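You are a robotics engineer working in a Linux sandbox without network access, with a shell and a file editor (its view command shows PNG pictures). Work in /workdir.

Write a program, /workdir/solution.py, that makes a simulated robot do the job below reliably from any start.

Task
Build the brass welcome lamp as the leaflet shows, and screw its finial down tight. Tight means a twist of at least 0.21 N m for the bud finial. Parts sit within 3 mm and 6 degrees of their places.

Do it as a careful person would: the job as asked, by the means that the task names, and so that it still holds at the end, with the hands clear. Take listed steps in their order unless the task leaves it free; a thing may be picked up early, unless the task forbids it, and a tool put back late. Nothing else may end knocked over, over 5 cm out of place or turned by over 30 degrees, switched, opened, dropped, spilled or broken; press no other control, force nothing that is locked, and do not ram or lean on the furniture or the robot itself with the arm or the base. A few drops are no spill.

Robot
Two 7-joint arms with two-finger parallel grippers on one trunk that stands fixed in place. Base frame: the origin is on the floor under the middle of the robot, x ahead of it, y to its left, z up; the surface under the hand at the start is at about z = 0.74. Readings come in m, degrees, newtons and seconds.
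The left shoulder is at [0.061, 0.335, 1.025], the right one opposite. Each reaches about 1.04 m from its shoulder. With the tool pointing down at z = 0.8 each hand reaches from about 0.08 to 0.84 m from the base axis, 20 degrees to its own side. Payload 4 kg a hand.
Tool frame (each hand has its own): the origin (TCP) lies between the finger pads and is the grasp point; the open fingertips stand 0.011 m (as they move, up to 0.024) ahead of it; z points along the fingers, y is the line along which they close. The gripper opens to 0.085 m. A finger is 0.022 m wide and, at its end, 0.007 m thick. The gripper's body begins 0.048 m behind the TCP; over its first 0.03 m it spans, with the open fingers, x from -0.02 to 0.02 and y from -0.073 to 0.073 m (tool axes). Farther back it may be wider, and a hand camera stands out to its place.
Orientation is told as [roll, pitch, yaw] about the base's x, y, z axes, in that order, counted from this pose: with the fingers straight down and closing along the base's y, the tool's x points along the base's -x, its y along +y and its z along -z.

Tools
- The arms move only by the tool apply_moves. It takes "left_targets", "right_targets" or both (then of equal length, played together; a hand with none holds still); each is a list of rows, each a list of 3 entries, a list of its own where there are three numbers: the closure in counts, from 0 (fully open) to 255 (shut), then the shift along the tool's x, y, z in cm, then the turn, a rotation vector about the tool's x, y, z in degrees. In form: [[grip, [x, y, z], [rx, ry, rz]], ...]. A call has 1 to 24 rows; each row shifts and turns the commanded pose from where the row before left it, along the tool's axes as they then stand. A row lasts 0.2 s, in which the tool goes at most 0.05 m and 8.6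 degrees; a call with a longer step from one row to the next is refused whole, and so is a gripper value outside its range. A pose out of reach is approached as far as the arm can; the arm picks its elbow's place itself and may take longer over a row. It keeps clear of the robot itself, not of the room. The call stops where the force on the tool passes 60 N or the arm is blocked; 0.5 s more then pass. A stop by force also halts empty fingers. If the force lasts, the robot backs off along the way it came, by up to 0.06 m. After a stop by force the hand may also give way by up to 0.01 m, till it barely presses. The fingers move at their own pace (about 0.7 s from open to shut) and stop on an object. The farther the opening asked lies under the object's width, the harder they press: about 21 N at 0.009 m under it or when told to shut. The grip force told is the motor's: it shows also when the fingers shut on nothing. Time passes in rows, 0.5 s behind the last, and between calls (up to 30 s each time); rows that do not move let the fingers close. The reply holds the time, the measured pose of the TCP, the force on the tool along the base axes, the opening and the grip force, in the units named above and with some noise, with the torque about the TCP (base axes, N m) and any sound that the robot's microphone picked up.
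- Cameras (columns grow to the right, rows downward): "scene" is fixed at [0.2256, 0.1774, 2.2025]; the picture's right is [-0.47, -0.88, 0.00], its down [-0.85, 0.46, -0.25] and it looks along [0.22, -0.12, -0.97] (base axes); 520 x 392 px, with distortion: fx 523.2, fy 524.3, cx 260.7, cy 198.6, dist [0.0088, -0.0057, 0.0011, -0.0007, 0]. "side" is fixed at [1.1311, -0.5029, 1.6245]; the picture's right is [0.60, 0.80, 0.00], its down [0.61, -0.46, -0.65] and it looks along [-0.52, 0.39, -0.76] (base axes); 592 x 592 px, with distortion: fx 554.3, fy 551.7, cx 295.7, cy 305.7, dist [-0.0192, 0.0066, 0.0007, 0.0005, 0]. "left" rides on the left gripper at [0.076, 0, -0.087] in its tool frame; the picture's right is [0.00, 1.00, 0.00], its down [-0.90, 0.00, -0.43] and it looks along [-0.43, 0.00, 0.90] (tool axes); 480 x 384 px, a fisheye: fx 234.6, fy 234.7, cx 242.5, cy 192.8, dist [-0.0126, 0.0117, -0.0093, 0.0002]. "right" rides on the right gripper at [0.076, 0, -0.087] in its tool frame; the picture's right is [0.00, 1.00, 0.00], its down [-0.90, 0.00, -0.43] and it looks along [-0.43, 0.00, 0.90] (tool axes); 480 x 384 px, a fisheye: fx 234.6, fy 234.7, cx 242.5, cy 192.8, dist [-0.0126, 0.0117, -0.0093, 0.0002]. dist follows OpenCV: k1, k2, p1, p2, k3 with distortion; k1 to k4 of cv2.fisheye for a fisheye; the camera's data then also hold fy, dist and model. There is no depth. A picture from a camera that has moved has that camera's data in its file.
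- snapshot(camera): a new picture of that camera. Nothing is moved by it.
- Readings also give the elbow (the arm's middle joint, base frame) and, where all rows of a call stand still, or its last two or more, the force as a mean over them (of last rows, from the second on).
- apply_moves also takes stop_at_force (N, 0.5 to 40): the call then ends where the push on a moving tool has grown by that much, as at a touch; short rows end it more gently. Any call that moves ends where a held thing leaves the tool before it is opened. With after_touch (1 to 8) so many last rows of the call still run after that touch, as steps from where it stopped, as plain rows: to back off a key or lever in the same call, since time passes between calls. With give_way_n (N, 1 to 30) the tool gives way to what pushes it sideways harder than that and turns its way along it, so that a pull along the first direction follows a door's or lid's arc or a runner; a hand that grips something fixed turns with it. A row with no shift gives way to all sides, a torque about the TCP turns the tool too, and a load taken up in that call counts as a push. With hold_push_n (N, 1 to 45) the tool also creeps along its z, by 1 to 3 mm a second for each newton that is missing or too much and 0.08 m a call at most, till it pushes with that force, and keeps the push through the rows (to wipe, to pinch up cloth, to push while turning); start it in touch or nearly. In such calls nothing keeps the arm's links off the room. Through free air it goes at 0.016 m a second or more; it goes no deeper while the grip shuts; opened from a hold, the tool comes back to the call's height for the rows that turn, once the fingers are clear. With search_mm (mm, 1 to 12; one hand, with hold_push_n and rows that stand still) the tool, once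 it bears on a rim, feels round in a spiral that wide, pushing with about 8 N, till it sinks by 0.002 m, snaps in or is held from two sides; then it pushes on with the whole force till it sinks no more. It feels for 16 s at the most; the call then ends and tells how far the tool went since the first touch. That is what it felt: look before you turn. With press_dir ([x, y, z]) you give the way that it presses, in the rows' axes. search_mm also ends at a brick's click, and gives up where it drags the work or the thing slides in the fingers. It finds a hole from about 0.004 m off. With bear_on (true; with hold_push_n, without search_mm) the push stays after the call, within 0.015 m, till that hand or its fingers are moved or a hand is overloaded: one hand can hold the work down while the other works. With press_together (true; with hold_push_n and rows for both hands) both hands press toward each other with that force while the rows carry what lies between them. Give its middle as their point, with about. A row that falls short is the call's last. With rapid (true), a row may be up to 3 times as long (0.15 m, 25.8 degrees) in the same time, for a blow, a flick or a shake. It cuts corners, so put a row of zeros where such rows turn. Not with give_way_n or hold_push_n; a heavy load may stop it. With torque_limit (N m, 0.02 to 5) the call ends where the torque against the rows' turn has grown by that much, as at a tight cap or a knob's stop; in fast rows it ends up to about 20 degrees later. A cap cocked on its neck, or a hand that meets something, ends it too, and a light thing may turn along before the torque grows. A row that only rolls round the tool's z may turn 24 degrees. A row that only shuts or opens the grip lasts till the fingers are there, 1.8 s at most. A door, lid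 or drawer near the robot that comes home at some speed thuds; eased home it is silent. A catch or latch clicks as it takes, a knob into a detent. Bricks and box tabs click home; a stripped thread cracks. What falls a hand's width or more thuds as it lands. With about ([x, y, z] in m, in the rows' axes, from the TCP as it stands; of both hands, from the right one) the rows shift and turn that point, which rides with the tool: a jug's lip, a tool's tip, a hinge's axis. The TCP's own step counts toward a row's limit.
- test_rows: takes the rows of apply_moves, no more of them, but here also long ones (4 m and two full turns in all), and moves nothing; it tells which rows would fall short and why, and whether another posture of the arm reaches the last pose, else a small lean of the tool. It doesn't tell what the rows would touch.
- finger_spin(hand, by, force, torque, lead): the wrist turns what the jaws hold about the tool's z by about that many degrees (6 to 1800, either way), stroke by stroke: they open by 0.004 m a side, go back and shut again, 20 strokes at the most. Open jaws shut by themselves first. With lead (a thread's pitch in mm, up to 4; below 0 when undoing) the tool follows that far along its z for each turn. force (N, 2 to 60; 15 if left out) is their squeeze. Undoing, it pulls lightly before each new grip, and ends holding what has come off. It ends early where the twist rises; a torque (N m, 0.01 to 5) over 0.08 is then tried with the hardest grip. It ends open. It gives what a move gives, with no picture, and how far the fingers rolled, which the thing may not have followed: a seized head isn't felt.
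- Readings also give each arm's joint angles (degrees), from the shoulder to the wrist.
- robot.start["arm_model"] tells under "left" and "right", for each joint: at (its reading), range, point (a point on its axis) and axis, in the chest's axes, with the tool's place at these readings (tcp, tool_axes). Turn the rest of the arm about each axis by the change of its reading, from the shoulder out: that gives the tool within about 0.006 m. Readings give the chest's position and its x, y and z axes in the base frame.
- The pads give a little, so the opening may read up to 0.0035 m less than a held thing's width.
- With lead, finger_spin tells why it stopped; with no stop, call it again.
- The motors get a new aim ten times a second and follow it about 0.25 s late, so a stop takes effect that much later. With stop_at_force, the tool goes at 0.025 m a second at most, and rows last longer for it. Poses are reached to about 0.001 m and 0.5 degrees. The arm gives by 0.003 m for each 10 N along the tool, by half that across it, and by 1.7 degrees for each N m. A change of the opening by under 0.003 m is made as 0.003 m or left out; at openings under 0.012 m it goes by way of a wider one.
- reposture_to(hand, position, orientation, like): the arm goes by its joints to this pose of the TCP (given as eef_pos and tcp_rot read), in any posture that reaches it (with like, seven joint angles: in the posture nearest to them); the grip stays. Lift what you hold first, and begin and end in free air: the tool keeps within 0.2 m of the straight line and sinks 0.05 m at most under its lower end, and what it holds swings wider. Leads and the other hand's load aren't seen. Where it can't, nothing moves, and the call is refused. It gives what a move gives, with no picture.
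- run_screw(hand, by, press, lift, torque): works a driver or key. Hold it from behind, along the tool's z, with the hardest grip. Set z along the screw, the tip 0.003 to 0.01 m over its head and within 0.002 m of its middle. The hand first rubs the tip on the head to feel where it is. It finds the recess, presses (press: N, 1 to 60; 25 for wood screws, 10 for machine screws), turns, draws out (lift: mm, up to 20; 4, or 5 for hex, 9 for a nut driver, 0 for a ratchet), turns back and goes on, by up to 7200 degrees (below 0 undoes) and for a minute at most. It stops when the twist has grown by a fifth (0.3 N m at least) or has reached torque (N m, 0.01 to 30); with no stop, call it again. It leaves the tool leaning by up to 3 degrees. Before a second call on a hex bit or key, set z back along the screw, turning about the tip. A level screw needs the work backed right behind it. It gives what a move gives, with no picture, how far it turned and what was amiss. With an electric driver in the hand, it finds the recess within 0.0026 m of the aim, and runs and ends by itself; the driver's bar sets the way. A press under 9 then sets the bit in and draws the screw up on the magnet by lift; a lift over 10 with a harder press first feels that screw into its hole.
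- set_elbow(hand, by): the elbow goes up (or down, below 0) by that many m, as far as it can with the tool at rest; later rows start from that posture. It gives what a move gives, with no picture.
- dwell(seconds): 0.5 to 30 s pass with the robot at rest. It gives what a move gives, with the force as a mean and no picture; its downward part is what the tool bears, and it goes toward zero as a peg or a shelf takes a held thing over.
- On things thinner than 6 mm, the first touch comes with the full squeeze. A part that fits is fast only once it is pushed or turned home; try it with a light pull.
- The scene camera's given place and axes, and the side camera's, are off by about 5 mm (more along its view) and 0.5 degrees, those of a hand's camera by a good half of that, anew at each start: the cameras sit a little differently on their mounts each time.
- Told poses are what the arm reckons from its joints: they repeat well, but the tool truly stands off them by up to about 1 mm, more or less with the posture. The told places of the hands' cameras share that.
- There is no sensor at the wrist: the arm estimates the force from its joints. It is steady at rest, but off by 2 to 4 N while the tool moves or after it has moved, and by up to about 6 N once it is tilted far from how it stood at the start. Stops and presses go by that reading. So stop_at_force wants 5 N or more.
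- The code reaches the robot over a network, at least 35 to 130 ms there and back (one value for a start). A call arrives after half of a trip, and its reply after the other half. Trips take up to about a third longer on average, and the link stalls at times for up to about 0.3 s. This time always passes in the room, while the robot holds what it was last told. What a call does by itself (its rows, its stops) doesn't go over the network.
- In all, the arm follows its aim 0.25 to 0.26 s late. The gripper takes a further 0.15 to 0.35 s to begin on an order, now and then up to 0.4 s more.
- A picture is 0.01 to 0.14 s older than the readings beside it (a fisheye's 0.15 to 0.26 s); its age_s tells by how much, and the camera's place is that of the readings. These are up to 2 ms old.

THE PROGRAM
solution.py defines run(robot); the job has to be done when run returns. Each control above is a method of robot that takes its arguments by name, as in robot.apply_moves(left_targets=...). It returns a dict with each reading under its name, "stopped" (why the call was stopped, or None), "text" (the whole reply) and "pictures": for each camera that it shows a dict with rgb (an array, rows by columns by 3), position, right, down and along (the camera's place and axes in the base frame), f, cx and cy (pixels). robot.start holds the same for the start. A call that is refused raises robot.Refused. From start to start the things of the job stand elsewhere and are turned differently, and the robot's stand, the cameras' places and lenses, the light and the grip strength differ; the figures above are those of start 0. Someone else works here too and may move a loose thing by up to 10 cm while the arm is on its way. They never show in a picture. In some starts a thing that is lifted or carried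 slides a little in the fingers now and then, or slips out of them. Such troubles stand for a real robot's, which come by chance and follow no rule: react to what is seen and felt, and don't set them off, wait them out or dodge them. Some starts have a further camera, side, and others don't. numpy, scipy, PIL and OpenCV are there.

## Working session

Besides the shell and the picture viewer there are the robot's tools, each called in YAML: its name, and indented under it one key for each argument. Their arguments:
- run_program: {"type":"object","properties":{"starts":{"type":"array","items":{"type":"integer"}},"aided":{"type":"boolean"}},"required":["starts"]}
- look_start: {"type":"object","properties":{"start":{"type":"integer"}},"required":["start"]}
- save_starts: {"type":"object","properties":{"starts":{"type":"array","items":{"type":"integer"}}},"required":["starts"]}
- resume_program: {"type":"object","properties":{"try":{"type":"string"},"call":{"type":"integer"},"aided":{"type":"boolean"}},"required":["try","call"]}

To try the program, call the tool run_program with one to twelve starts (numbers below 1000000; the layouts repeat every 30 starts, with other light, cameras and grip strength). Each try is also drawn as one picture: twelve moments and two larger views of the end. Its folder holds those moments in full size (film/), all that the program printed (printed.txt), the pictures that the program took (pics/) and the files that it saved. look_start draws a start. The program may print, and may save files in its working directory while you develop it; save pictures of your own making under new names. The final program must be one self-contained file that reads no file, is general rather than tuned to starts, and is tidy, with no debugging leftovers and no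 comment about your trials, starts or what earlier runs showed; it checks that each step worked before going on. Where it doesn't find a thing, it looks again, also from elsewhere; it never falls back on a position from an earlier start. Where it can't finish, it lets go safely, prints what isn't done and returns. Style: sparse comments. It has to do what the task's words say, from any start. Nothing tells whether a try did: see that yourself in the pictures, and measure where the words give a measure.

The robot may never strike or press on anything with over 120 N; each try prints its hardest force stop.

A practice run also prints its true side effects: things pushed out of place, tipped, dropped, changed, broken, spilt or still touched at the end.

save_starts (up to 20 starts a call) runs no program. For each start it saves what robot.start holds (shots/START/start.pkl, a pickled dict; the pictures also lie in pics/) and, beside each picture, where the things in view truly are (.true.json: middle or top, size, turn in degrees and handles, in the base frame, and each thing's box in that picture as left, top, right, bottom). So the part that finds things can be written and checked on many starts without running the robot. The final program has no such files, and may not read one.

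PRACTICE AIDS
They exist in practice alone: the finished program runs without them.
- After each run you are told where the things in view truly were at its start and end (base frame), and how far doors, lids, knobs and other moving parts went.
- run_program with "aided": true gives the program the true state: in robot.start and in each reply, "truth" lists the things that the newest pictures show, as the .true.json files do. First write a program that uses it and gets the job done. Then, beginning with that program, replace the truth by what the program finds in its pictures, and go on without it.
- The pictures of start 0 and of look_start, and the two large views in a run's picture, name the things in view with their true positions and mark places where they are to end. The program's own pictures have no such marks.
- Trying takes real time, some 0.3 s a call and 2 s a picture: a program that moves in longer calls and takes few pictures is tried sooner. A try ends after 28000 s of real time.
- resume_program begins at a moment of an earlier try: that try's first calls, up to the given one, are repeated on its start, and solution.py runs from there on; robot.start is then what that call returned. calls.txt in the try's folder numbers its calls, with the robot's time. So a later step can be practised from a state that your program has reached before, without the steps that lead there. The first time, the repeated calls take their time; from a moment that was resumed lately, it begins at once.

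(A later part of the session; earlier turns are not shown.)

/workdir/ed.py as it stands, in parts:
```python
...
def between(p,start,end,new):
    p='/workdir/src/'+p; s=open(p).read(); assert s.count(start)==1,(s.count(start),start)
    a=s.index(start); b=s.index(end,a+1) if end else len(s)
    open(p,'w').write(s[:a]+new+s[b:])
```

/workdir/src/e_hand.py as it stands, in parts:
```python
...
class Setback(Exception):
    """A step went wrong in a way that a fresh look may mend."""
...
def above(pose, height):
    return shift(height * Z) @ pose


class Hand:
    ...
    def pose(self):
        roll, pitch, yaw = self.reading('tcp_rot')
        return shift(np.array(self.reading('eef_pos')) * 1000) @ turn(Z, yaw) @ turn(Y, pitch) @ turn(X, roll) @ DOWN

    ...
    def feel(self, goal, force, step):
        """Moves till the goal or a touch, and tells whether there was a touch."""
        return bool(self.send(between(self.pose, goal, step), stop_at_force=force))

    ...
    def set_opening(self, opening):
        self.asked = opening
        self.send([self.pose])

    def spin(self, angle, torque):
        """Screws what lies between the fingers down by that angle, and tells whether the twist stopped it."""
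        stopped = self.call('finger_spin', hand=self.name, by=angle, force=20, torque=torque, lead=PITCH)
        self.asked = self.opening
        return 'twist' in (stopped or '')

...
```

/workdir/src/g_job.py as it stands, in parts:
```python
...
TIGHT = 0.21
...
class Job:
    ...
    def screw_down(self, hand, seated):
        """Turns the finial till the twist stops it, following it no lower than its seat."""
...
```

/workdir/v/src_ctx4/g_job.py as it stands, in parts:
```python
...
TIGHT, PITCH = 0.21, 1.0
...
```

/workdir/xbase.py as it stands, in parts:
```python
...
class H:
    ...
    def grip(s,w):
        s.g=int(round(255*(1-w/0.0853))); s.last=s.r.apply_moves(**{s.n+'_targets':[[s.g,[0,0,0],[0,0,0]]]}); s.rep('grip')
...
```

```bash
cd /workdir; sed -n '256,291p;338,367p' runs/046_start83/log.txt | sed 's/ q \[.*\] \[[^]]*\]//' | cut -c1-420 | grep -v "^fit.*check_hold"; echo; awk '/^STEP/{s=$2} s=="finial" && / fing /' runs/040_start64/log.txt runs/040_start65/log.txt| sed 's/ q \[.*\] \[[^]]*\]//' | cut -c1-330
```

```text
 .900 l appl 14  t1290 [ 538.2   72.  1024.4] F [-0.3  0.9 -1.7] w30.5 M [-0.14, -0.01, 0.02]  
 .901 l appl 4  t1292 [ 538.    26.7 1023.7] F [-0.3  0.9 -2.6] w30.5 M [-0.27, 0.02, -0.03]  
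 .902 l appl 1  t1293 [ 538.2   26.9 1024.2] F [-0.2  0.7 -2.3] w30.5 M [-0.24, -0.03, -0.04]  
 .904 l appl 8  t1295 [ 538.3  117.4 1025.2] F [-0.2  0.6 -2.1] w30.5 M [-0.14, -0.17, -0.1]  
 .905 l appl 1  t1296 [ 538.4  116.9 1024.7] F [-0.1  0.6 -2.2] w30.5 M [-0.1, -0.24, -0.06]  
 .907 l appl 4  t1297 [ 526.9   72.3 1024.6] F [-0.3  1.2 -2.3] w30.5 M [-0.18, 0.11, -0.06]  
 .908 l appl 1  t1298 [ 526.9   72.6 1024.7] F [-0.3  1.2 -2.2] w30.5 M [-0.18, 0.1, -0.04]  
fit 41 aim large dish score 0.88 at [538.9  71.  803. ] moved [ 0.6  1.1 -0.  -0.  -0.   0.2] doubt [0.24, 0.24, 0.29]
fit 42 aim foot score 0.68 at [539.7  70.2 739.9] moved [ 1.1 -0.8 -0.   0.   0.  -0. ] doubt [0.33, 0.22, 0.28]
 .910 l appl 2  t1300 [ 539.4   70.6 1018.4] F [ 0.   1.2 -2.1] w30.5 M [-0.29, 0.05, -0.08]  
 .911 l appl 1  t1300 [ 538.9   69.9 1017.8] F [-0.7  1.5 -1.9] w30.5 M [-0.16, -0.11, -0.07]  
 .912 l appl 2  t1301 [ 539.9   70.  1014.5] F [-0.5  0.3 -1.4] w30.5 M [-0.12, -0.06, 0.19]  
 .913 l appl 1  t1302 [ 539.7   70.6 1012.6] F [-0.4  0.8 -1.4] w30.5 M [-0.1, 0.05, -0.23]  
 .914 l appl 16 {'stop_at_force': 5} t1306 [ 539.5   70.2 1004.7] F [-0.3  0.9  0.3] w30.5 M [-0.34, 0.07, 0.05] row 16 (left hand): TOUCH 
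peck -0.2 0 off line [-0.  -0.1 -5.7]
 .915 l fing 0 {'by': 540, 'force': 20, 'torque': 0.252, 'lead': 1.0} t1343 [ 539.5   69.9 1005.2] F [-1.9  0.6 -0.9] w46.8 M [-0.14, -0.26, -0.03]  fingers rolled: 540.0 | strokes: 4
 .916 l appl 1  t1343 [ 539.5   69.9 1005.1] F [-1.7  0.5 -0.9] w46.8 M [-0.13, -0.23, -0.03]  
 .917 l fing 0 {'by': 540, 'force': 20, 'torque': 0.252, 'lead': 1.0} t1390 [ 538.8   69.8 1005.1] F [ 0.1  0.3 -0.6] w46.5 M [-0.25, 0.04, -0.02]  fingers rolled: 540.0 | strokes: 4
 .918 l appl 1  t1391 [ 538.8   69.8 1005.2] F [ 0.2  0.3 -0.6] w46.5 M [-0.25, 0.04, -0.01]  
 .919 l fing 0 {'by': 540, 'force': 20, 'torque': 0.252, 'lead': 1.0} t1437 [ 538.5   69.7 1006.1] F [-0.4  0.5 -1.2] w46.5 M [-0.27, -0.02, 0.08]  fingers rolled: 540.0 | strokes: 4
 .920 l appl 1  t1438 [ 538.5   69.7 1006.1] F [-0.3  0.5 -1.4] w46.5 M [-0.27, -0.02, 0.08]  
 .921 l fing 0 {'by': 540, 'force': 20, 'torque': 0.252, 'lead': 1.0} t1484 [ 538.7   70.7 1023.3] F [-1.7 -0.2 -1.4] w44.8 M [0.0, -0.16, 0.05]  fingers rolled: 540.0 | strokes: 4
 .922 l appl 1  t1485 [ 538.7   70.7 1023.2] F [-1.8 -0.4 -1.3] w44.8 M [0.0, -0.18, 0.05]  
 .923 l fing 0 {'by': 540, 'force': 20, 'torque': 0.252, 'lead': 1.0} t1513 [ 538.4   69.1 1033.5] F [-1.5  0.1 -0.3] w0.0 M [-0.04, -0.12, -0.15]  the grip shut on nothing fingers rolled: 11.0 | strokes: 1 | stopped: the grip shut on nothing
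 .924 l appl 1  t1514 [ 538.4   69.1 1033.5] F [-1.4  0.1 -0.5] w0.0 M [-0.03, -0.11, -0.14]   
 .925 l fing 0 {'by': 540, 'force': 20, 'torque': 0.252, 'lead': 1.0} t1516 [ 538.4   69.  1033.5] F [-1.5  0.  -0.7] w0.0 M [-0.03, -0.13, -0.15]  the jaws are shut, and hold nothing fingers rolled: 0.0 | strokes: 0 | stopped: the jaws are shut, and hold nothing
 .926 l appl 1  t1516 [ 538.4   69.  1033.5] F [-1.4  0.2 -0.6] w0.0 M [-0.05, -0.13, -0.14]   
 .927 l fing 0 {'by': 540, 'force': 20, 'torque': 0.252, 'lead': 1.0} t1519 [ 538.4   69.  1033.5] F [-1.5  0.  -0.5] w0.0 M [-0.04, -0.12, -0.14]  the jaws are shut, and hold nothing fingers rolled: 0.0 | strokes: 0 | stopped: the jaws are shut, and hold nothing
 .928 l appl 1  t1519 [ 538.4   69.  1033.5] F [-1.4  0.2 -0.6] w0.0 M [-0.04, -0.11, -0.14]   
 .929 l fing 0 {'by': 540, 'force': 20, 'torque': 0.252, 'lead': 1.0} t1522 [ 538.4   69.  1033.5] F [-1.4  0.1 -0.6] w0.0 M [-0.04, -0.12, -0.13]  the jaws are shut, and hold nothing fingers rolled: 0.0 | strokes: 0 | stopped: the jaws are shut, and hold nothing
 .930 l appl 1  t1522 [ 538.4   69.  1033.5] F [-1.3  0.  -0.8] w0.0 M [-0.02, -0.12, -0.13]   
SETBACK the finial turns without coming tight 
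STEP survey call 930 cpu 38 clock 383 MB 263
STEP oil cup call 986 cpu 64 clock 441 MB 276
 .987 r appl 14  t1621 [ 380.  -480.1 1108.8] F [-1.1  1.5  0.8] w84.8 M [-0.03, -0.25, 0.09]   
 .988 r repo 0  t1622 [ 380.4 -480.2 1110. ] F [-0.8  1.8  0.7] w84.8 M [-0.15, -0.05, 0.11]   
 .989 l appl 15  t1626 [ 538.6   70.4 1059.8] F [-0.7  0.3 -0.8] w85.1 M [-0.18, -0.05, 0.07]  
 .990 l appl 1  t1628 [ 538.6   70.4 1059.8] F [-0.6  0.3 -0.7] w46.5 M [-0.2, -0.03, 0.06]  
 .991 l appl 2  t1629 [ 524.7   56.  1060.1] F [-0.2  1.1 -1.4] w46.5 M [-0.34, 0.12, -0.03]  
 .992 l appl 1  t1630 [ 524.8   56.1 1059.9] F [-0.3  1.2 -1.3] w46.5 M [-0.33, 0.11, -0.02]  
 .994 l appl 4  t1631 [ 553.3   85.2 1060. ] F [-0.2  0.  -0.1] w46.5 M [-0.06, -0.1, -0.11]  
 .995 l appl 1  t1632 [ 553.1   85.2 1060.3] F [ 0.   0.1 -0.1] w46.5 M [-0.07, -0.03, -0.07]  
fit 46 grasp finial score 0.59 at [539.5  69.9 963.9] moved [ 0.5 -0.4 -0.3  0.3  0.   0. ] doubt [0.38, 0.39, 0.81]
fit 47 confirm finial score 0.59 at [539.5  70.  963.7] moved [-0.1  0.1 -0.2  0.2  0.1  0. ] doubt [0.37, 0.39, 0.8]
 .997 l appl 3  t1634 [ 539.5   69.7 1057.9] F [-0.3  0.2 -0.5] w46.5 M [-0.14, -0.26, -0.09]  
 .998 l appl 11 {'stop_at_force': 8} t1636 [ 538.5   69.1 1004.3] F [-0.5 -0.1 -0.1] w46.5 M [-0.08, -0.14, 0.11]  
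 .999 l appl 4 {'stop_at_force': 6} t1638 [ 540.    70.1 1000.1] F [-1.   0.8 -0.3] w46.5 M [-0.18, -0.13, -0.04]  
 .1000 l appl 1  t1639 [ 540.1   70.  1000.3] F [-0.8  1.  -0.3] w46.5 M [-0.22, -0.09, -0.03]  
fit 48 confirm finial score 0.59 at [539.5  70.  963.4] moved [-0.   0.  -0.3  0.2 -0.  -0. ] doubt [0.33, 0.34, 0.66]
 .1002 l appl 1  t1640 [539.9  69.  997.3] F [-1.   1.3 -1.5] w46.5 M [-0.22, -0.15, 0.02]  
 .1003 l appl 1  t1640 [538.6  70.  997.4] F [ 0.2 -0.4 -1.8] w46.5 M [-0.06, 0.03, 0.0]  
 .1004 l appl 1  t1641 [539.6  69.5 998.1] F [-0.3  0.3 -0.9] w46.5 M [-0.26, 0.01, 0.0]  
 .1005 l appl 1  t1643 [539.6  69.4 997.9] F [-0.2  0.5 -0.7] w31.1 M [-0.22, -0.09, -0.06]  
 .1006 l fing 0 {'by': 540, 'force': 20, 'torque': 0.252, 'lead': 1.0} t1659 [538.9  70.2 997.5] F [-0.4 -0.3 -1.9] w47.9 M [-0.17, 0.0, -0.09] the twist at the wrist rose to the torque asked for fingers rolled: 65.0 | strokes: 2 | stopped: the twist at the wrist rose to the torque asked for
 .1007 l fing 0 {'by': 120, 'force': 20, 'torque': 0.42, 'lead': 1.0} t1669 [538.5  70.  997.2] F [-0.5  0.3 -0.2] w47.3 M [-0.15, -0.14, -0.14]  fingers rolled: 120.0 | strokes: 2
 .1008 l fing 0 {'by': 120, 'force': 20, 'torque': 0.273, 'lead': 1.0} t1680 [538.9  70.1 997.1] F [-0.1 -0.2 -1.2] w47.3 M [-0.13, -0.08, 0.01] the twist at the wrist rose to the torque asked for fingers rolled: 2.0 | strokes: 2 | stopped: the twist at the wrist rose to the torque asked for
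 .1009 l appl 1  t1681 [538.9  70.1 997.1] F [ 0.1 -0.1 -1.6] w47.3 M [-0.14, -0.06, 0.01]  
 .1010 l appl 5  t1683 [ 538.2   70.2 1037.5] F [-0.7  0.7 -0.7] w47.3 M [-0.21, 0.01, -0.13]  
 .1011 l appl 1  t1684 [ 538.4   70.2 1037.3] F [-0.5  0.7 -0.7] w47.3 M [-0.21, 0.03, -0.13]  
 .1013 l appl 2  t1685 [ 539.2   70.5 1057.4] F [-0.5  0.5 -2.1] w47.3 M [-0.21, -0.13, -0.08]  
 .1014 l appl 1  t1686 [ 539.2   70.5 1057.4] F [-0.5  0.2 -2. ] w47.3 M [-0.17, -0.12, -0.09]  
fit 49 tighten finial score 0.67 at [538.8  70.7 963.4] moved [-0.7  0.7 -0.1 -0.  -0.3 -0. ] doubt [0.51, 0.22, 0.82]
TIGHT True -0.6202556058115078

 .787 l fing 0 {'by': 540, 'force': 20, 'torque': 0.252, 'lead': 1.0} t1124 [ 492.8  126.  1003.4] F [ 1.2  0.9 -0.4] w48.1 M [0.02, 0.22, 0.13]  fingers rolled: 540.0 | strokes: 4
 .789 l fing 0 {'by': 540, 'force': 20, 'torque': 0.252, 'lead': 1.0} t1172 [ 493.4  126.1 1001.3] F [2.8 1.2 0.7] w48.5 M [-0.03, 0.35, 0.04]  fingers rolled: 540.0 | strokes: 4
 .791 l fing 0 {'by': 540, 'force': 20, 'torque': 0.252, 'lead': 1.0} t1220 [492.9 125.6 999.8] F [3.1 1.7 0.9] w48.1 M [0.02, 0.44, 0.17]  fingers rolled: 540.0 | strokes: 4
 .793 l fing 0 {'by': 540, 'force': 20, 'torque': 0.252, 'lead': 1.0} t1277 [493.  125.5 999.4] F [1.9 0.7 0.5] w47.7 M [0.07, 0.31, 0.08] the twist at the wrist rose to the torque asked for fingers rolled: 505.0 | strokes: 5 | stopped: the twist at the wrist rose to the torque asked for
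 .816 l fing 0 {'by': 540, 'force': 20, 'torque': 0.252, 'lead': 1.0} t1198 [ 555.   -12.5 1003.7] F [-1.3 -2.5  2.5] w47.9 M [0.42, -0.31, 0.06]  fingers rolled: 540.0 | strokes: 4
 .818 l fing 0 {'by': 540, 'force': 20, 'torque': 0.252, 'lead': 1.0} t1246 [ 555.6  -12.5 1002. ] F [-0.4 -0.4  1.9] w47.9 M [0.08, 0.02, 0.06]  fingers rolled: 540.0 | strokes: 4
 .820 l fing 0 {'by': 540, 'force': 20, 'torque': 0.252, 'lead': 1.0} t1295 [ 555.3  -12.1 1001.1] F [ 0.5 -1.1  2.3] w47.6 M [0.19, 0.06, 0.17]  fingers rolled: 540.0 | strokes: 4
 .822 l fing 0 {'by': 540, 'force': 20, 'torque': 0.252, 'lead': 1.0} t1342 [ 555.4  -11.9 1001.5] F [-1.6 -2.6  1. ] w46.7 M [0.25, -0.3, 0.1]  fingers rolled: 540.0 | strokes: 4
 .824 l fing 0 {'by': 540, 'force': 20, 'torque': 0.252, 'lead': 1.0} t1365 [ 554.9  -12.  1001.5] F [-1.  -2.4  0.6] w46.4 M [0.37, -0.02, -0.01]  the twist at the wrist rose to the torque asked for fingers rolled: 2.0 | strokes: 2 | stopped: the twist at the wrist rose to the torque asked for
```

```bash
cd /workdir; grep -n "def screw_down" -A10 src/g_job.py; python3 - <<'E'
from ed import *
between('g_job.py','    def screw_down(','    def tighten',
'''    def screw_down(self, hand, seated):
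        """Turns the finial till the twist stops it, following it down as far as its seat."""
        hand.held, level = None, hand.pose[2, 3]
        for _ in range(8):
            if hand.spin(540, 1.2 * TIGHT):
                return
            level = max(level - 1.5 * PITCH, seated)
            hand.set_opening(hand.grip.opening)
            if hand.feel(above(hand.pose, level - hand.pose[2, 3]), 8, 3.0):
                break
        raise Setback('the finial does not come tight')

''')
E
python3 build.py
```

```text
617:    def screw_down(self, hand, seated):
618-        """Turns the finial till the twist stops it, following it no lower than its seat."""
619-        hand.held = None
620-        for _ in range(8):
621-            if hand.spin(540, 1.2 * TIGHT):
622-                return
623-            hand.move(above(hand.pose, max(seated - hand.pose[2, 3], 0)))
624-        raise Setback('the finial turns without coming tight')
625-
626-    def tighten(self):
627-        finial = self.on_lamp(FINIAL)[0]
2243 lines
```

run_program:
  starts: [88,89,90,91,92,93,94,95,96,97,98,99]

```text
start 88: the program ran to its end; ended at 1700 s after 1140 calls; force stops 0; side effects: none; picture: runs/047_start88/film.png
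truly, at the start (base frame, m): lamp foot middle [0.486, 0.11, 0.858], turned -132.0 degrees; bell sleeve middle [0.69, 0.098, 0.758], turned -34.0 degrees; large drip dish middle [0.68, 0.224, 0.749], turned -96.0 degrees; ball sleeve middle [0.352, 0.098, 0.76], turned 109.0 degrees; arm hub middle [0.461, 0.526, 0.752], turned 4.0 degrees; lamp arm middle [0.662, -0.055, 0.75], turned -94.0 degrees; oil cup middle [0.746, 0.007, 0.753], turned 29.0 degrees; lamp arm middle [0.417, -0.401, 0.75], turned 25.0 degrees; oil cup middle [0.396, -0.061, 0.753], turned 149.0 degrees; lamp arm middle [0.588, -0.04, 0.75], turned -8.0 degrees; oil cup middle [0.549, -0.397, 0.753], turned 157.0 degrees; lamp arm middle [0.596, -0.216, 0.75], turned -43.0 degrees; oil cup middle [0.837, -0.242, 0.753], turned -146.0 degrees; lamp arm middle [0.72, -0.11, 0.75], turned 103.0 degrees; oil cup middle [0.677, -0.259, 0.753], turned -175.0 degrees; lamp arm middle [0.383, -0.211, 0.75], turned -95.0 degrees
truly, at the end (base frame, m): lamp foot middle [0.486, 0.11, 0.858], turned -132.0 degrees; bell sleeve middle [0.486, 0.109, 0.785], turned -48.0 degrees; large drip dish middle [0.487, 0.11, 0.812], turned -107.0 degrees; ball sleeve middle [0.487, 0.11, 0.841], turned 109.0 degrees; arm hub middle [0.487, 0.11, 0.873], turned 120.0 degrees; lamp arm middle [0.457, 0.161, 0.883], turned 120.0 degrees; oil cup middle [0.531, 0.186, 0.906], turned -15.0 degrees; lamp arm middle [0.546, 0.11, 0.883], turned 1.0 degrees; oil cup middle [0.442, 0.187, 0.906], turned 164.0 degrees; lamp arm middle [0.517, 0.059, 0.883], turned -59.0 degrees; oil cup middle [0.443, 0.033, 0.906], turned -157.0 degrees; lamp arm middle [0.516, 0.161, 0.883], turned 60.0 degrees; oil cup middle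 [0.399, 0.11, 0.906], turned -129.0 degrees; lamp arm middle [0.428, 0.11, 0.883], turned -180.0 degrees; oil cup middle [0.575, 0.111, 0.906], turned -144.0 degrees; lamp arm middle [0.457, 0.058, 0.883], turned -120.0 degrees
The lamp is built and its finial is tight.

start 89: the program ran to its end; ended at 1777 s after 1210 calls; force stops 0; side effects: none; picture: runs/047_start89/film.png
truly, at the start (base frame, m): lamp foot middle [0.744, -0.004, 0.858], turned 130.0 degrees; bell sleeve middle [0.544, 0.175, 0.758], turned -4.0 degrees; large drip dish middle [0.773, 0.201, 0.749], turned -86.0 degrees; ball sleeve middle [0.493, 0.246, 0.76], turned 106.0 degrees; arm hub middle [0.65, 0.454, 0.752], turned -49.0 degrees; lamp arm middle [0.466, -0.19, 0.75], turned -40.0 degrees; oil cup middle [0.742, -0.219, 0.753], turned -113.0 degrees; lamp arm middle [0.545, -0.467, 0.75], turned 106.0 degrees; oil cup middle [0.494, -0.275, 0.753], turned 19.0 degrees; lamp arm middle [0.489, -0.387, 0.75], turned 0.0 degrees; oil cup middle [0.832, -0.155, 0.753], turned -52.0 degrees; lamp arm middle [0.476, -0.014, 0.75], turned -132.0 degrees; oil cup middle [0.627, 0.15, 0.753], turned -109.0 degrees; lamp arm middle [0.48, -0.099, 0.75], turned -10.0 degrees; oil cup middle [0.578, -0.094, 0.753], turned -97.0 degrees; lamp arm middle [0.722, -0.444, 0.75], turned -131.0 degrees
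truly, at the end (base frame, m): lamp foot middle [0.523, 0.05, 0.858], turned 130.0 degrees; bell sleeve middle [0.523, 0.05, 0.785], turned -19.0 degrees; large drip dish middle [0.522, 0.05, 0.812], turned -91.0 degrees; ball sleeve middle [0.523, 0.05, 0.841], turned 119.0 degrees; arm hub middle [0.523, 0.05, 0.873], turned -76.0 degrees; lamp arm middle [0.466, 0.066, 0.883], turned 164.0 degrees; oil cup middle [0.609, 0.027, 0.906], turned -84.0 degrees; lamp arm middle [0.509, 0.107, 0.883], turned 104.0 degrees; oil cup middle [0.502, 0.135, 0.906], turned 4.0 degrees; lamp arm middle [0.538, -0.008, 0.883], turned -76.0 degrees; oil cup middle [0.46, -0.012, 0.906], turned -54.0 degrees; lamp arm middle [0.58, 0.034, 0.883], turned -15.0 degrees; oil cup middle [0.587, 0.111, 0.906], turned -111.0 degrees; lamp arm middle [0.481, 0.009, 0.883], turned -136.0 degrees; oil cup middle [0.438, 0.075, 0.906], turned 113.0 degrees; lamp arm middle [0.566, 0.091, 0.883], turned 44.0 degrees
The lamp is built and its finial is tight.

start 90: the program ran to its end; ended at 1999 s after 1371 calls; force stops 0; side effects: none; picture: runs/047_start90/film.png
truly, at the start (base frame, m): lamp foot middle [0.683, -0.118, 0.858], turned 89.0 degrees; bell sleeve middle [0.716, 0.008, 0.758], turned 82.0 degrees; large drip dish middle [0.654, 0.178, 0.749], turned -70.0 degrees; ball sleeve middle [0.564, -0.039, 0.76], turned -37.0 degrees; arm hub middle [0.559, 0.363, 0.752], turned -52.0 degrees; lamp arm middle [0.447, -0.259, 0.75], turned 179.0 degrees; oil cup middle [0.798, 0.048, 0.753], turned -26.0 degrees; lamp arm middle [0.69, -0.394, 0.75], turned -22.0 degrees; oil cup middle [0.637, -0.233, 0.753], turned 130.0 degrees; lamp arm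 middle [0.439, -0.356, 0.75], turned 125.0 degrees; oil cup middle [0.646, -0.311, 0.753], turned -49.0 degrees; lamp arm middle [0.55, -0.517, 0.75], turned -101.0 degrees; oil cup middle [0.72, -0.308, 0.753], turned -68.0 degrees; lamp arm middle [0.539, -0.322, 0.756], turned -77.0 degrees; oil cup middle [0.795, -0.256, 0.753], turned 114.0 degrees; lamp arm middle [0.707, -0.539, 0.75], turned 78.0 degrees
truly, at the end (base frame, m): lamp foot middle [0.583, -0.015, 0.858], turned 115.0 degrees; bell sleeve middle [0.583, -0.014, 0.785], turned 92.0 degrees; large drip dish middle [0.583, -0.015, 0.812], turned -90.0 degrees; ball sleeve middle [0.583, -0.014, 0.841], turned -98.0 degrees; arm hub middle [0.582, -0.014, 0.873], turned -120.0 degrees; lamp arm middle [0.612, 0.037, 0.883], turned 60.0 degrees; oil cup middle [0.627, 0.062, 0.906], turned -86.0 degrees; lamp arm middle [0.523, -0.014, 0.883], turned 179.0 degrees; oil cup middle [0.626, -0.091, 0.906], turned 78.0 degrees; lamp arm middle [0.553, 0.037, 0.883], turned 119.0 degrees; oil cup middle [0.539, 0.063, 0.906], turned -79.0 degrees; lamp arm middle [0.641, -0.015, 0.883], turned 0.0 degrees; oil cup middle [0.671, -0.014, 0.906], turned -38.0 degrees; lamp arm middle [0.552, -0.065, 0.883], turned -120.0 degrees; oil cup middle [0.494, -0.013, 0.906], turned 98.0 degrees; lamp arm middle [0.612, -0.066, 0.883], turned -60.0 degrees
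Looking again: the large dish is not where it was expected
Looking again: the left hand lost what it held
Not done: small dish: sits askew

start 91: the program ran to its end; ended at 1655 s after 1146 calls; force stops 0; side effects: none; picture: runs/047_start91/film.png
truly, at the start (base frame, m): lamp foot middle [0.602, -0.087, 0.858], turned -92.0 degrees; bell sleeve middle [0.732, -0.064, 0.758], turned -125.0 degrees; large drip dish middle [0.672, 0.1, 0.749], turned -80.0 degrees; ball sleeve middle [0.435, 0.312, 0.76], turned -81.0 degrees; arm hub middle [0.537, 0.307, 0.752], turned -129.0 degrees; lamp arm middle [0.453, -0.174, 0.75], turned 43.0 degrees; oil cup middle [0.552, -0.217, 0.753], turned -64.0 degrees; lamp arm middle [0.371, -0.26, 0.75], turned 65.0 degrees; oil cup middle [0.691, -0.323, 0.753], turned 161.0 degrees; lamp arm middle [0.528, -0.365, 0.765], turned -3.0 degrees; oil cup middle [0.649, -0.519, 0.753], turned -7.0 degrees; lamp arm middle [0.398, -0.5, 0.75], turned -64.0 degrees; oil cup middle [0.76, -0.224, 0.753], turned -40.0 degrees; lamp arm middle [0.556, -0.44, 0.761], turned 171.0 degrees; oil cup middle [0.737, -0.453, 0.753], turned 176.0 degrees; lamp arm middle [0.399, -0.366, 0.75], turned -140.0 degrees
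truly, at the end (base frame, m): lamp foot middle [0.566, -0.043, 0.858], turned -91.0 degrees; bell sleeve middle [0.566, -0.043, 0.785], turned -110.0 degrees; large drip dish middle [0.566, -0.044, 0.812], turned -75.0 degrees; ball sleeve middle [0.565, -0.043, 0.841], turned -68.0 degrees; arm hub middle [0.565, -0.044, 0.873], turned -143.0 degrees; lamp arm middle [0.559, 0.015, 0.883], turned 97.0 degrees; oil cup middle [0.575, -0.132, 0.906], turned -28.0 degrees; lamp arm middle [0.613, -0.008, 0.883], turned 37.0 degrees; oil cup middle [0.636, 0.01, 0.906], turned 168.0 degrees; lamp arm middle [0.572, -0.102, 0.883], turned -83.0 degrees; oil cup middle [0.646, -0.079, 0.906], turned -1.0 degrees; lamp arm middle [0.511, -0.02, 0.883], turned 157.0 degrees; oil cup middle [0.494, -0.096, 0.906], turned -18.0 degrees; lamp arm middle [0.518, -0.079, 0.883], turned -143.0 degrees; oil cup middle [0.555, 0.045, 0.906], turned 107.0 degrees; lamp arm middle [0.62, -0.067, 0.883], turned -23.0 degrees
The lamp is built and its finial is tight.

start 92: the program ran to its end; ended at 3299 s after 1973 calls; force stops 0; side effects: none; picture: runs/047_start92/film.png
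truly, at the start (base frame, m): lamp foot middle [0.653, 0.005, 0.858], turned 69.0 degrees; bell sleeve middle [0.516, -0.134, 0.758], turned -76.0 degrees; large drip dish middle [0.63, 0.18, 0.749], turned -90.0 degrees; ball sleeve middle [0.444, 0.129, 0.76], turned -154.0 degrees; arm hub middle [0.522, 0.312, 0.752], turned -95.0 degrees; lamp arm middle [0.475, -0.223, 0.763], turned 104.0 degrees; oil cup middle [0.764, -0.268, 0.753], turned -135.0 degrees; lamp arm middle [0.426, -0.129, 0.75], turned -28.0 degrees; oil cup middle [0.6, -0.437, 0.753], turned -43.0 degrees; lamp arm middle [0.435, -0.462, 0.748], turned 6.0 degrees; oil cup middle [0.801, -0.34, 0.753], turned 80.0 degrees; lamp arm middle [0.383, -0.278, 0.75], turned -96.0 degrees; oil cup middle [0.489, -0.053, 0.753], turned -132.0 degrees; lamp arm middle [0.565, -0.518, 0.75], turned 168.0 degrees; oil cup middle [0.695, -0.149, 0.753], turned 6.0 degrees; lamp arm middle [0.617, -0.354, 0.75], turned 117.0 degrees
truly, at the end (base frame, m): lamp foot middle [0.581, 0.01, 0.858], turned 66.0 degrees; bell sleeve middle [0.581, 0.01, 0.785], turned -93.0 degrees; large drip dish middle [0.582, 0.01, 0.812], turned -113.0 degrees; ball sleeve middle [0.581, 0.009, 0.841], turned -140.0 degrees; arm hub middle [0.581, 0.01, 0.873], turned -150.0 degrees; lamp arm middle [0.53, 0.04, 0.883], turned 150.0 degrees; oil cup middle [0.504, 0.055, 0.906], turned -108.0 degrees; lamp arm middle [0.633, 0.04, 0.883], turned 30.0 degrees; oil cup middle [0.505, -0.034, 0.906], turned -29.0 degrees; lamp arm middle [0.633, -0.019, 0.883], turned -30.0 degrees; oil cup middle [0.659, -0.034, 0.906], turned -146.0 degrees; lamp arm middle [0.582, -0.049, 0.883], turned -90.0 degrees; oil cup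 middle [0.658, 0.054, 0.906], turned 91.0 degrees; lamp arm middle [0.53, -0.02, 0.883], turned -150.0 degrees; oil cup middle [0.581, 0.099, 0.906], turned -8.0 degrees; lamp arm middle [0.581, 0.07, 0.883], turned 90.0 degrees
Looking again: the bell sleeve has moved
Looking again: the large dish does not go in
Looking again: the left hand lost what it held
Looking again: the large dish does not go in
Looking again: the left hand lost what it held
Looking again: the left hand lost what it held
The lamp is built and its finial is tight.

start 93: the program ran to its end; ended at 2045 s after 1311 calls; force stops 0; side effects: none; picture: runs/047_start93/film.png
truly, at the start (base frame, m): lamp foot middle [0.688, 0.062, 0.858], turned 77.0 degrees; bell sleeve middle [0.455, 0.143, 0.758], turned -111.0 degrees; large drip dish middle [0.675, 0.288, 0.749], turned 5.0 degrees; ball sleeve middle [0.512, -0.036, 0.76], turned -5.0 degrees; arm hub middle [0.515, 0.281, 0.752], turned 148.0 degrees; lamp arm middle [0.655, -0.09, 0.75], turned 27.0 degrees; oil cup middle [0.382, -0.357, 0.753], turned 120.0 degrees; lamp arm middle [0.511, 0.051, 0.75], turned 42.0 degrees; oil cup middle [0.663, -0.178, 0.753], turned 142.0 degrees; lamp arm middle [0.417, -0.018, 0.75], turned -122.0 degrees; oil cup middle [0.649, -0.291, 0.753], turned -100.0 degrees; lamp arm middle [0.542, -0.47, 0.75], turned -137.0 degrees; oil cup middle [0.739, -0.169, 0.753], turned -82.0 degrees; lamp arm middle [0.502, -0.309, 0.765], turned 2.0 degrees; oil cup middle [0.388, -0.27, 0.753], turned -33.0 degrees; lamp arm middle [0.531, -0.21, 0.761], turned -174.0 degrees
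truly, at the end (base frame, m): lamp foot middle [0.581, -0.003, 0.858], turned 70.0 degrees; bell sleeve middle [0.582, -0.004, 0.785], turned -80.0 degrees; large drip dish middle [0.582, -0.003, 0.812], turned 0.0 degrees; ball sleeve middle [0.582, -0.003, 0.841], turned 10.0 degrees; arm hub middle [0.581, -0.003, 0.873], turned 86.0 degrees; lamp arm middle [0.532, 0.03, 0.883], turned 146.0 degrees; oil cup middle [0.587, 0.086, 0.906], turned 152.0 degrees; lamp arm middle [0.528, -0.029, 0.883], turned -154.0 degrees; oil cup middle [0.575, -0.091, 0.906], turned -177.0 degrees; lamp arm middle [0.635, 0.023, 0.883], turned 25.0 degrees; oil cup middle [0.507, 0.046, 0.906], turned -104.0 degrees; lamp arm middle [0.585, 0.056, 0.883], turned 86.0 degrees; oil cup middle [0.655, -0.052, 0.906], turned 49.0 degrees; lamp arm middle [0.578, -0.062, 0.883], turned -94.0 degrees; oil cup middle [0.661, 0.035, 0.906], turned -7.0 degrees; lamp arm middle [0.63, -0.036, 0.883], turned -34.0 degrees
Looking again: the fingers met something on the way to the hub cap
The lamp is built and its finial is tight.

start 94: the program ran to its end; ended at 2041 s after 1361 calls; force stops 0; side effects: none; picture: runs/047_start94/film.png
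truly, at the start (base frame, m): lamp foot middle [0.514, 0.159, 0.858], turned 180.0 degrees; bell sleeve middle [0.372, 0.193, 0.758], turned -56.0 degrees; large drip dish middle [0.555, 0.37, 0.749], turned -87.0 degrees; ball sleeve middle [0.692, 0.166, 0.76], turned -28.0 degrees; arm hub middle [0.391, 0.593, 0.752], turned 152.0 degrees; lamp arm middle [0.326, -0.118, 0.75], turned -176.0 degrees; oil cup middle [0.602, 0.007, 0.753], turned -86.0 degrees; lamp arm middle [0.44, 0.028, 0.75], turned -33.0 degrees; oil cup middle [0.633, -0.338, 0.753], turned -127.0 degrees; lamp arm middle [0.358, 0.062, 0.75], turned -86.0 degrees; oil cup middle [0.631, -0.206, 0.753], turned -91.0 degrees; lamp arm middle [0.427, -0.352, 0.75], turned -159.0 degrees; oil cup middle [0.749, -0.146, 0.753], turned 92.0 degrees; lamp arm middle [0.334, -0.041, 0.75], turned 52.0 degrees; oil cup middle [0.529, -0.229, 0.753], turned 9.0 degrees; lamp arm middle [0.335, -0.222, 0.75], turned 83.0 degrees
truly, at the end (base frame, m): lamp foot middle [0.491, 0.129, 0.858], turned 178.0 degrees; bell sleeve middle [0.491, 0.128, 0.785], turned -10.0 degrees; large drip dish middle [0.491, 0.13, 0.812], turned -135.0 degrees; ball sleeve middle [0.491, 0.129, 0.841], turned -28.0 degrees; arm hub middle [0.491, 0.129, 0.873], turned -122.0 degrees; lamp arm middle [0.432, 0.131, 0.883], turned 178.0 degrees; oil cup middle [0.538, 0.205, 0.906], turned 21.0 degrees; lamp arm middle [0.523, 0.18, 0.883], turned 58.0 degrees; oil cup middle [0.534, 0.051, 0.906], turned -158.0 degrees; lamp arm middle [0.461, 0.079, 0.883], turned -122.0 degrees; oil cup middle [0.449, 0.207, 0.906], turned -122.0 degrees; lamp arm middle [0.551, 0.128, 0.883], turned -2.0 degrees; oil cup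 middle [0.446, 0.055, 0.906], turned 120.0 degrees; lamp arm middle [0.463, 0.181, 0.883], turned 119.0 degrees; oil cup middle [0.403, 0.132, 0.906], turned 9.0 degrees; lamp arm middle [0.52, 0.077, 0.883], turned -61.0 degrees
Looking again: the left hand lost what it held
Looking again: the left hand lost what it held
The lamp is built and its finial is tight.

start 95: the program ran to its end; ended at 1895 s after 1216 calls; force stops 0; side effects: none; picture: runs/047_start95/film.png
truly, at the start (base frame, m): lamp foot middle [0.556, -0.013, 0.858], turned -89.0 degrees; bell sleeve middle [0.348, -0.038, 0.758], turned -33.0 degrees; large drip dish middle [0.568, 0.193, 0.749], turned -104.0 degrees; ball sleeve middle [0.664, -0.051, 0.76], turned -88.0 degrees; arm hub middle [0.365, 0.247, 0.752], turned 54.0 degrees; lamp arm middle [0.454, -0.049, 0.75], turned 90.0 degrees; oil cup middle [0.704, -0.141, 0.753], turned -80.0 degrees; lamp arm middle [0.482, -0.502, 0.75], turned -167.0 degrees; oil cup middle [0.551, -0.394, 0.753], turned 178.0 degrees; lamp arm middle [0.338, -0.326, 0.75], turned -15.0 degrees; oil cup middle [0.613, -0.181, 0.753], turned -154.0 degrees; lamp arm middle [0.353, -0.457, 0.75], turned 71.0 degrees; oil cup middle [0.504, -0.147, 0.753], turned -27.0 degrees; lamp arm middle [0.537, -0.27, 0.748], turned 159.0 degrees; oil cup middle [0.617, -0.491, 0.753], turned 158.0 degrees; lamp arm middle [0.443, -0.41, 0.765], turned 0.0 degrees
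truly, at the end (base frame, m): lamp foot middle [0.556, -0.013, 0.858], turned -89.0 degrees; bell sleeve middle [0.555, -0.012, 0.785], turned -77.0 degrees; large drip dish middle [0.555, -0.013, 0.812], turned -98.0 degrees; ball sleeve middle [0.556, -0.013, 0.841], turned -88.0 degrees; arm hub middle [0.556, -0.013, 0.873], turned 111.0 degrees; lamp arm middle [0.518, -0.058, 0.883], turned -129.0 degrees; oil cup middle [0.586, -0.096, 0.906], turned -79.0 degrees; lamp arm middle [0.614, -0.022, 0.883], turned -9.0 degrees; oil cup middle [0.499, -0.081, 0.906], turned -161.0 degrees; lamp arm middle [0.535, 0.043, 0.883], turned 111.0 degrees; oil cup middle [0.643, -0.027, 0.906], turned -103.0 degrees; lamp arm middle [0.497, -0.003, 0.883], turned 171.0 degrees; oil cup middle [0.612, 0.055, 0.906], turned -157.0 degrees; lamp arm middle [0.593, 0.033, 0.883], turned 51.0 degrees; oil cup middle [0.469, 0.002, 0.906], turned 180.0 degrees; lamp arm middle [0.576, -0.068, 0.883], turned -69.0 degrees
The lamp is built and its finial is tight.

start 96: the program ran to its end; ended at 1994 s after 1273 calls; force stops 0; side effects: none; picture: runs/047_start96/film.png
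truly, at the start (base frame, m): lamp foot middle [0.583, 0.062, 0.858], turned 0.0 degrees; bell sleeve middle [0.713, 0.067, 0.758], turned -120.0 degrees; large drip dish middle [0.679, 0.238, 0.749], turned 72.0 degrees; ball sleeve middle [0.41, 0.046, 0.76], turned 18.0 degrees; arm hub middle [0.5, 0.25, 0.752], turned 107.0 degrees; lamp arm middle [0.67, -0.088, 0.75], turned -52.0 degrees; oil cup middle [0.529, -0.442, 0.753], turned 107.0 degrees; lamp arm middle [0.574, -0.046, 0.75], turned 10.0 degrees; oil cup middle [0.432, -0.09, 0.753], turned -24.0 degrees; lamp arm middle [0.58, -0.24, 0.75], turned -107.0 degrees; oil cup middle [0.403, -0.194, 0.753], turned 81.0 degrees; lamp arm middle [0.483, 0.029, 0.75], turned 98.0 degrees; oil cup middle [0.757, -0.16, 0.753], turned 102.0 degrees; lamp arm middle [0.366, -0.292, 0.75], turned -19.0 degrees; oil cup middle [0.742, -0.43, 0.753], turned 117.0 degrees; lamp arm middle [0.71, -0.357, 0.75], turned 146.0 degrees
truly, at the end (base frame, m): lamp foot middle [0.553, 0.04, 0.858], turned -9.0 degrees; bell sleeve middle [0.554, 0.04, 0.785], turned -129.0 degrees; large drip dish middle [0.553, 0.041, 0.812], turned 67.0 degrees; ball sleeve middle [0.553, 0.04, 0.841], turned 8.0 degrees; arm hub middle [0.554, 0.04, 0.873], turned 118.0 degrees; lamp arm middle [0.582, -0.012, 0.883], turned -62.0 degrees; oil cup middle [0.465, 0.044, 0.906], turned 134.0 degrees; lamp arm middle [0.613, 0.037, 0.883], turned -3.0 degrees; oil cup middle [0.512, 0.118, 0.906], turned -33.0 degrees; lamp arm middle [0.585, 0.09, 0.883], turned 58.0 degrees; oil cup middle [0.601, 0.115, 0.906], turned 31.0 degrees; lamp arm middle [0.522, -0.011, 0.883], turned -122.0 degrees; oil cup middle [0.507, -0.036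, 0.906], turned 116.0 degrees; lamp arm middle [0.495, 0.042, 0.883], turned 178.0 degrees; oil cup middle [0.596, -0.039, 0.906], turned 159.0 degrees; lamp arm middle [0.526, 0.092, 0.883], turned 118.0 degrees
Looking again: the oil cup has moved
The lamp is built and its finial is tight.

start 97: the program ran to its end; ended at 1688 s after 1136 calls; force stops 0; side effects: none; picture: runs/047_start97/film.png
truly, at the start (base frame, m): lamp foot middle [0.567, -0.007, 0.858], turned -95.0 degrees; bell sleeve middle [0.435, -0.075, 0.758], turned 111.0 degrees; large drip dish middle [0.62, 0.179, 0.749], turned -109.0 degrees; ball sleeve middle [0.383, 0.089, 0.76], turned -43.0 degrees; arm hub middle [0.423, 0.287, 0.752], turned -30.0 degrees; lamp arm middle [0.637, -0.147, 0.75], turned -1.0 degrees; oil cup middle [0.54, -0.211, 0.753], turned -39.0 degrees; lamp arm middle [0.358, -0.419, 0.75], turned 152.0 degrees; oil cup middle [0.335, -0.32, 0.753], turned 31.0 degrees; lamp arm middle [0.343, -0.142, 0.75], turned -42.0 degrees; oil cup middle [0.699, -0.418, 0.753], turned -127.0 degrees; lamp arm middle [0.442, -0.185, 0.76], turned -151.0 degrees; oil cup middle [0.509, -0.117, 0.753], turned 84.0 degrees; lamp arm middle [0.418, -0.491, 0.75], turned -147.0 degrees; oil cup middle [0.571, -0.321, 0.753], turned 62.0 degrees; lamp arm middle [0.548, -0.419, 0.75], turned 62.0 degrees
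truly, at the end (base frame, m): lamp foot middle [0.567, -0.007, 0.858], turned -95.0 degrees; bell sleeve middle [0.567, -0.007, 0.785], turned 80.0 degrees; large drip dish middle [0.567, -0.007, 0.812], turned -112.0 degrees; ball sleeve middle [0.567, -0.007, 0.841], turned 2.0 degrees; arm hub middle [0.567, -0.008, 0.873], turned 12.0 degrees; lamp arm middle [0.528, 0.037, 0.883], turned 132.0 degrees; oil cup middle [0.626, -0.074, 0.906], turned -74.0 degrees; lamp arm middle [0.549, -0.064, 0.883], turned -108.0 degrees; oil cup middle [0.54, -0.092, 0.906], turned -31.0 degrees; lamp arm middle [0.586, 0.048, 0.883], turned 72.0 degrees; oil cup middle [0.654, 0.01, 0.906], turned -161.0 degrees; lamp arm middle [0.625, 0.004, 0.883], turned 12.0 degrees; oil cup middle [0.595, 0.076, 0.906], turned -55.0 degrees; lamp arm middle [0.607, -0.052, 0.883], turned -48.0 degrees; oil cup middle [0.508, 0.059, 0.906], turned 44.0 degrees; lamp arm middle [0.509, -0.02, 0.883], turned -168.0 degrees
The lamp is built and its finial is tight.

start 98: the program ran to its end; ended at 1660 s after 1144 calls; force stops 0; side effects: none; picture: runs/047_start98/film.png
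truly, at the start (base frame, m): lamp foot middle [0.499, 0.047, 0.858], turned -95.0 degrees; bell sleeve middle [0.513, 0.287, 0.758], turned -180.0 degrees; large drip dish middle [0.695, 0.265, 0.749], turned 106.0 degrees; ball sleeve middle [0.717, 0.123, 0.76], turned 92.0 degrees; arm hub middle [0.527, 0.478, 0.752], turned 51.0 degrees; lamp arm middle [0.628, -0.024, 0.75], turned -140.0 degrees; oil cup middle [0.755, -0.02, 0.753], turned 127.0 degrees; lamp arm middle [0.696, -0.026, 0.75], turned -93.0 degrees; oil cup middle [0.642, -0.16, 0.753], turned -60.0 degrees; lamp arm middle [0.543, -0.19, 0.765], turned 0.0 degrees; oil cup middle [0.79, -0.397, 0.753], turned -1.0 degrees; lamp arm middle [0.443, -0.23, 0.75], turned 103.0 degrees; oil cup middle [0.622, 0.102, 0.753], turned 44.0 degrees; lamp arm middle [0.555, -0.28, 0.765], turned -72.0 degrees; oil cup middle [0.767, -0.164, 0.753], turned -157.0 degrees; lamp arm middle [0.547, -0.432, 0.75], turned 150.0 degrees
truly, at the end (base frame, m): lamp foot middle [0.499, 0.047, 0.858], turned -95.0 degrees; bell sleeve middle [0.498, 0.047, 0.785], turned -180.0 degrees; large drip dish middle [0.498, 0.047, 0.812], turned 82.0 degrees; ball sleeve middle [0.499, 0.047, 0.841], turned 62.0 degrees; arm hub middle [0.499, 0.046, 0.873], turned 44.0 degrees; lamp arm middle [0.484, 0.104, 0.883], turned 104.0 degrees; oil cup middle [0.584, 0.023, 0.906], turned -144.0 degrees; lamp arm middle [0.442, 0.063, 0.883], turned 164.0 degrees; oil cup middle [0.413, 0.071, 0.906], turned -59.0 degrees; lamp arm middle [0.513, -0.011, 0.883], turned -76.0 degrees; oil cup middle [0.478, 0.133, 0.906], turned -1.0 degrees; lamp arm middle [0.542, 0.087, 0.883], turned 44.0 degrees; oil cup middle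 [0.563, 0.108, 0.906], turned 42.0 degrees; lamp arm middle [0.456, 0.006, 0.883], turned -136.0 degrees; oil cup middle [0.521, -0.04, 0.906], turned -144.0 degrees; lamp arm middle [0.556, 0.03, 0.883], turned -16.0 degrees
The lamp is built and its finial is tight.

start 99: the program ran to its end; ended at 2389 s after 1539 calls; force stops 0; side effects: none; picture: runs/047_start99/film.png
truly, at the start (base frame, m): lamp foot middle [0.584, -0.004, 0.858], turned 104.0 degrees; bell sleeve middle [0.731, 0.135, 0.758], turned 130.0 degrees; large drip dish middle [0.527, 0.224, 0.749], turned -6.0 degrees; ball sleeve middle [0.568, 0.459, 0.76], turned -32.0 degrees; arm hub middle [0.564, 0.363, 0.752], turned -99.0 degrees; lamp arm middle [0.374, -0.115, 0.75], turned -70.0 degrees; oil cup middle [0.394, -0.231, 0.753], turned -110.0 degrees; lamp arm middle [0.596, -0.348, 0.75], turned 175.0 degrees; oil cup middle [0.739, 0.058, 0.753], turned 17.0 degrees; lamp arm middle [0.474, -0.03, 0.75], turned 84.0 degrees; oil cup middle [0.742, -0.241, 0.753], turned -46.0 degrees; lamp arm middle [0.398, 0.087, 0.75], turned 49.0 degrees; oil cup middle [0.696, -0.38, 0.753], turned -14.0 degrees; lamp arm middle [0.835, -0.279, 0.75], turned 44.0 degrees; oil cup middle [0.707, -0.045, 0.753], turned 149.0 degrees; lamp arm middle [0.481, -0.422, 0.752], turned -89.0 degrees
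truly, at the end (base frame, m): lamp foot middle [0.585, -0.004, 0.858], turned 104.0 degrees; bell sleeve middle [0.585, -0.004, 0.785], turned 115.0 degrees; large drip dish middle [0.584, -0.005, 0.812], turned -8.0 degrees; ball sleeve middle [0.585, -0.004, 0.841], turned -113.0 degrees; arm hub middle [0.584, -0.005, 0.873], turned -105.0 degrees; lamp arm middle [0.543, 0.038, 0.883], turned 135.0 degrees; oil cup middle [0.607, 0.081, 0.906], turned -154.0 degrees; lamp arm middle [0.527, -0.02, 0.883], turned -165.0 degrees; oil cup middle [0.522, 0.059, 0.906], turned 17.0 degrees; lamp arm middle [0.6, 0.053, 0.883], turned 75.0 degrees; oil cup middle [0.561, -0.09, 0.906], turned -46.0 degrees; lamp arm middle [0.642, 0.01, 0.883], turned 15.0 degrees; oil cup middle [0.646, -0.068, 0.906], turned 31.0 degrees; lamp arm middle [0.626, -0.047, 0.883], turned -45.0 degrees; oil cup middle [0.67, 0.017, 0.906], turned 41.0 degrees; lamp arm middle [0.569, -0.062, 0.883], turned -105.0 degrees
Looking again: the left hand lost what it held
Looking again: the left hand lost what it held
Looking again: the left hand lost what it held
Looking again: the small dish has moved
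The lamp is built and its finial is tight.
```

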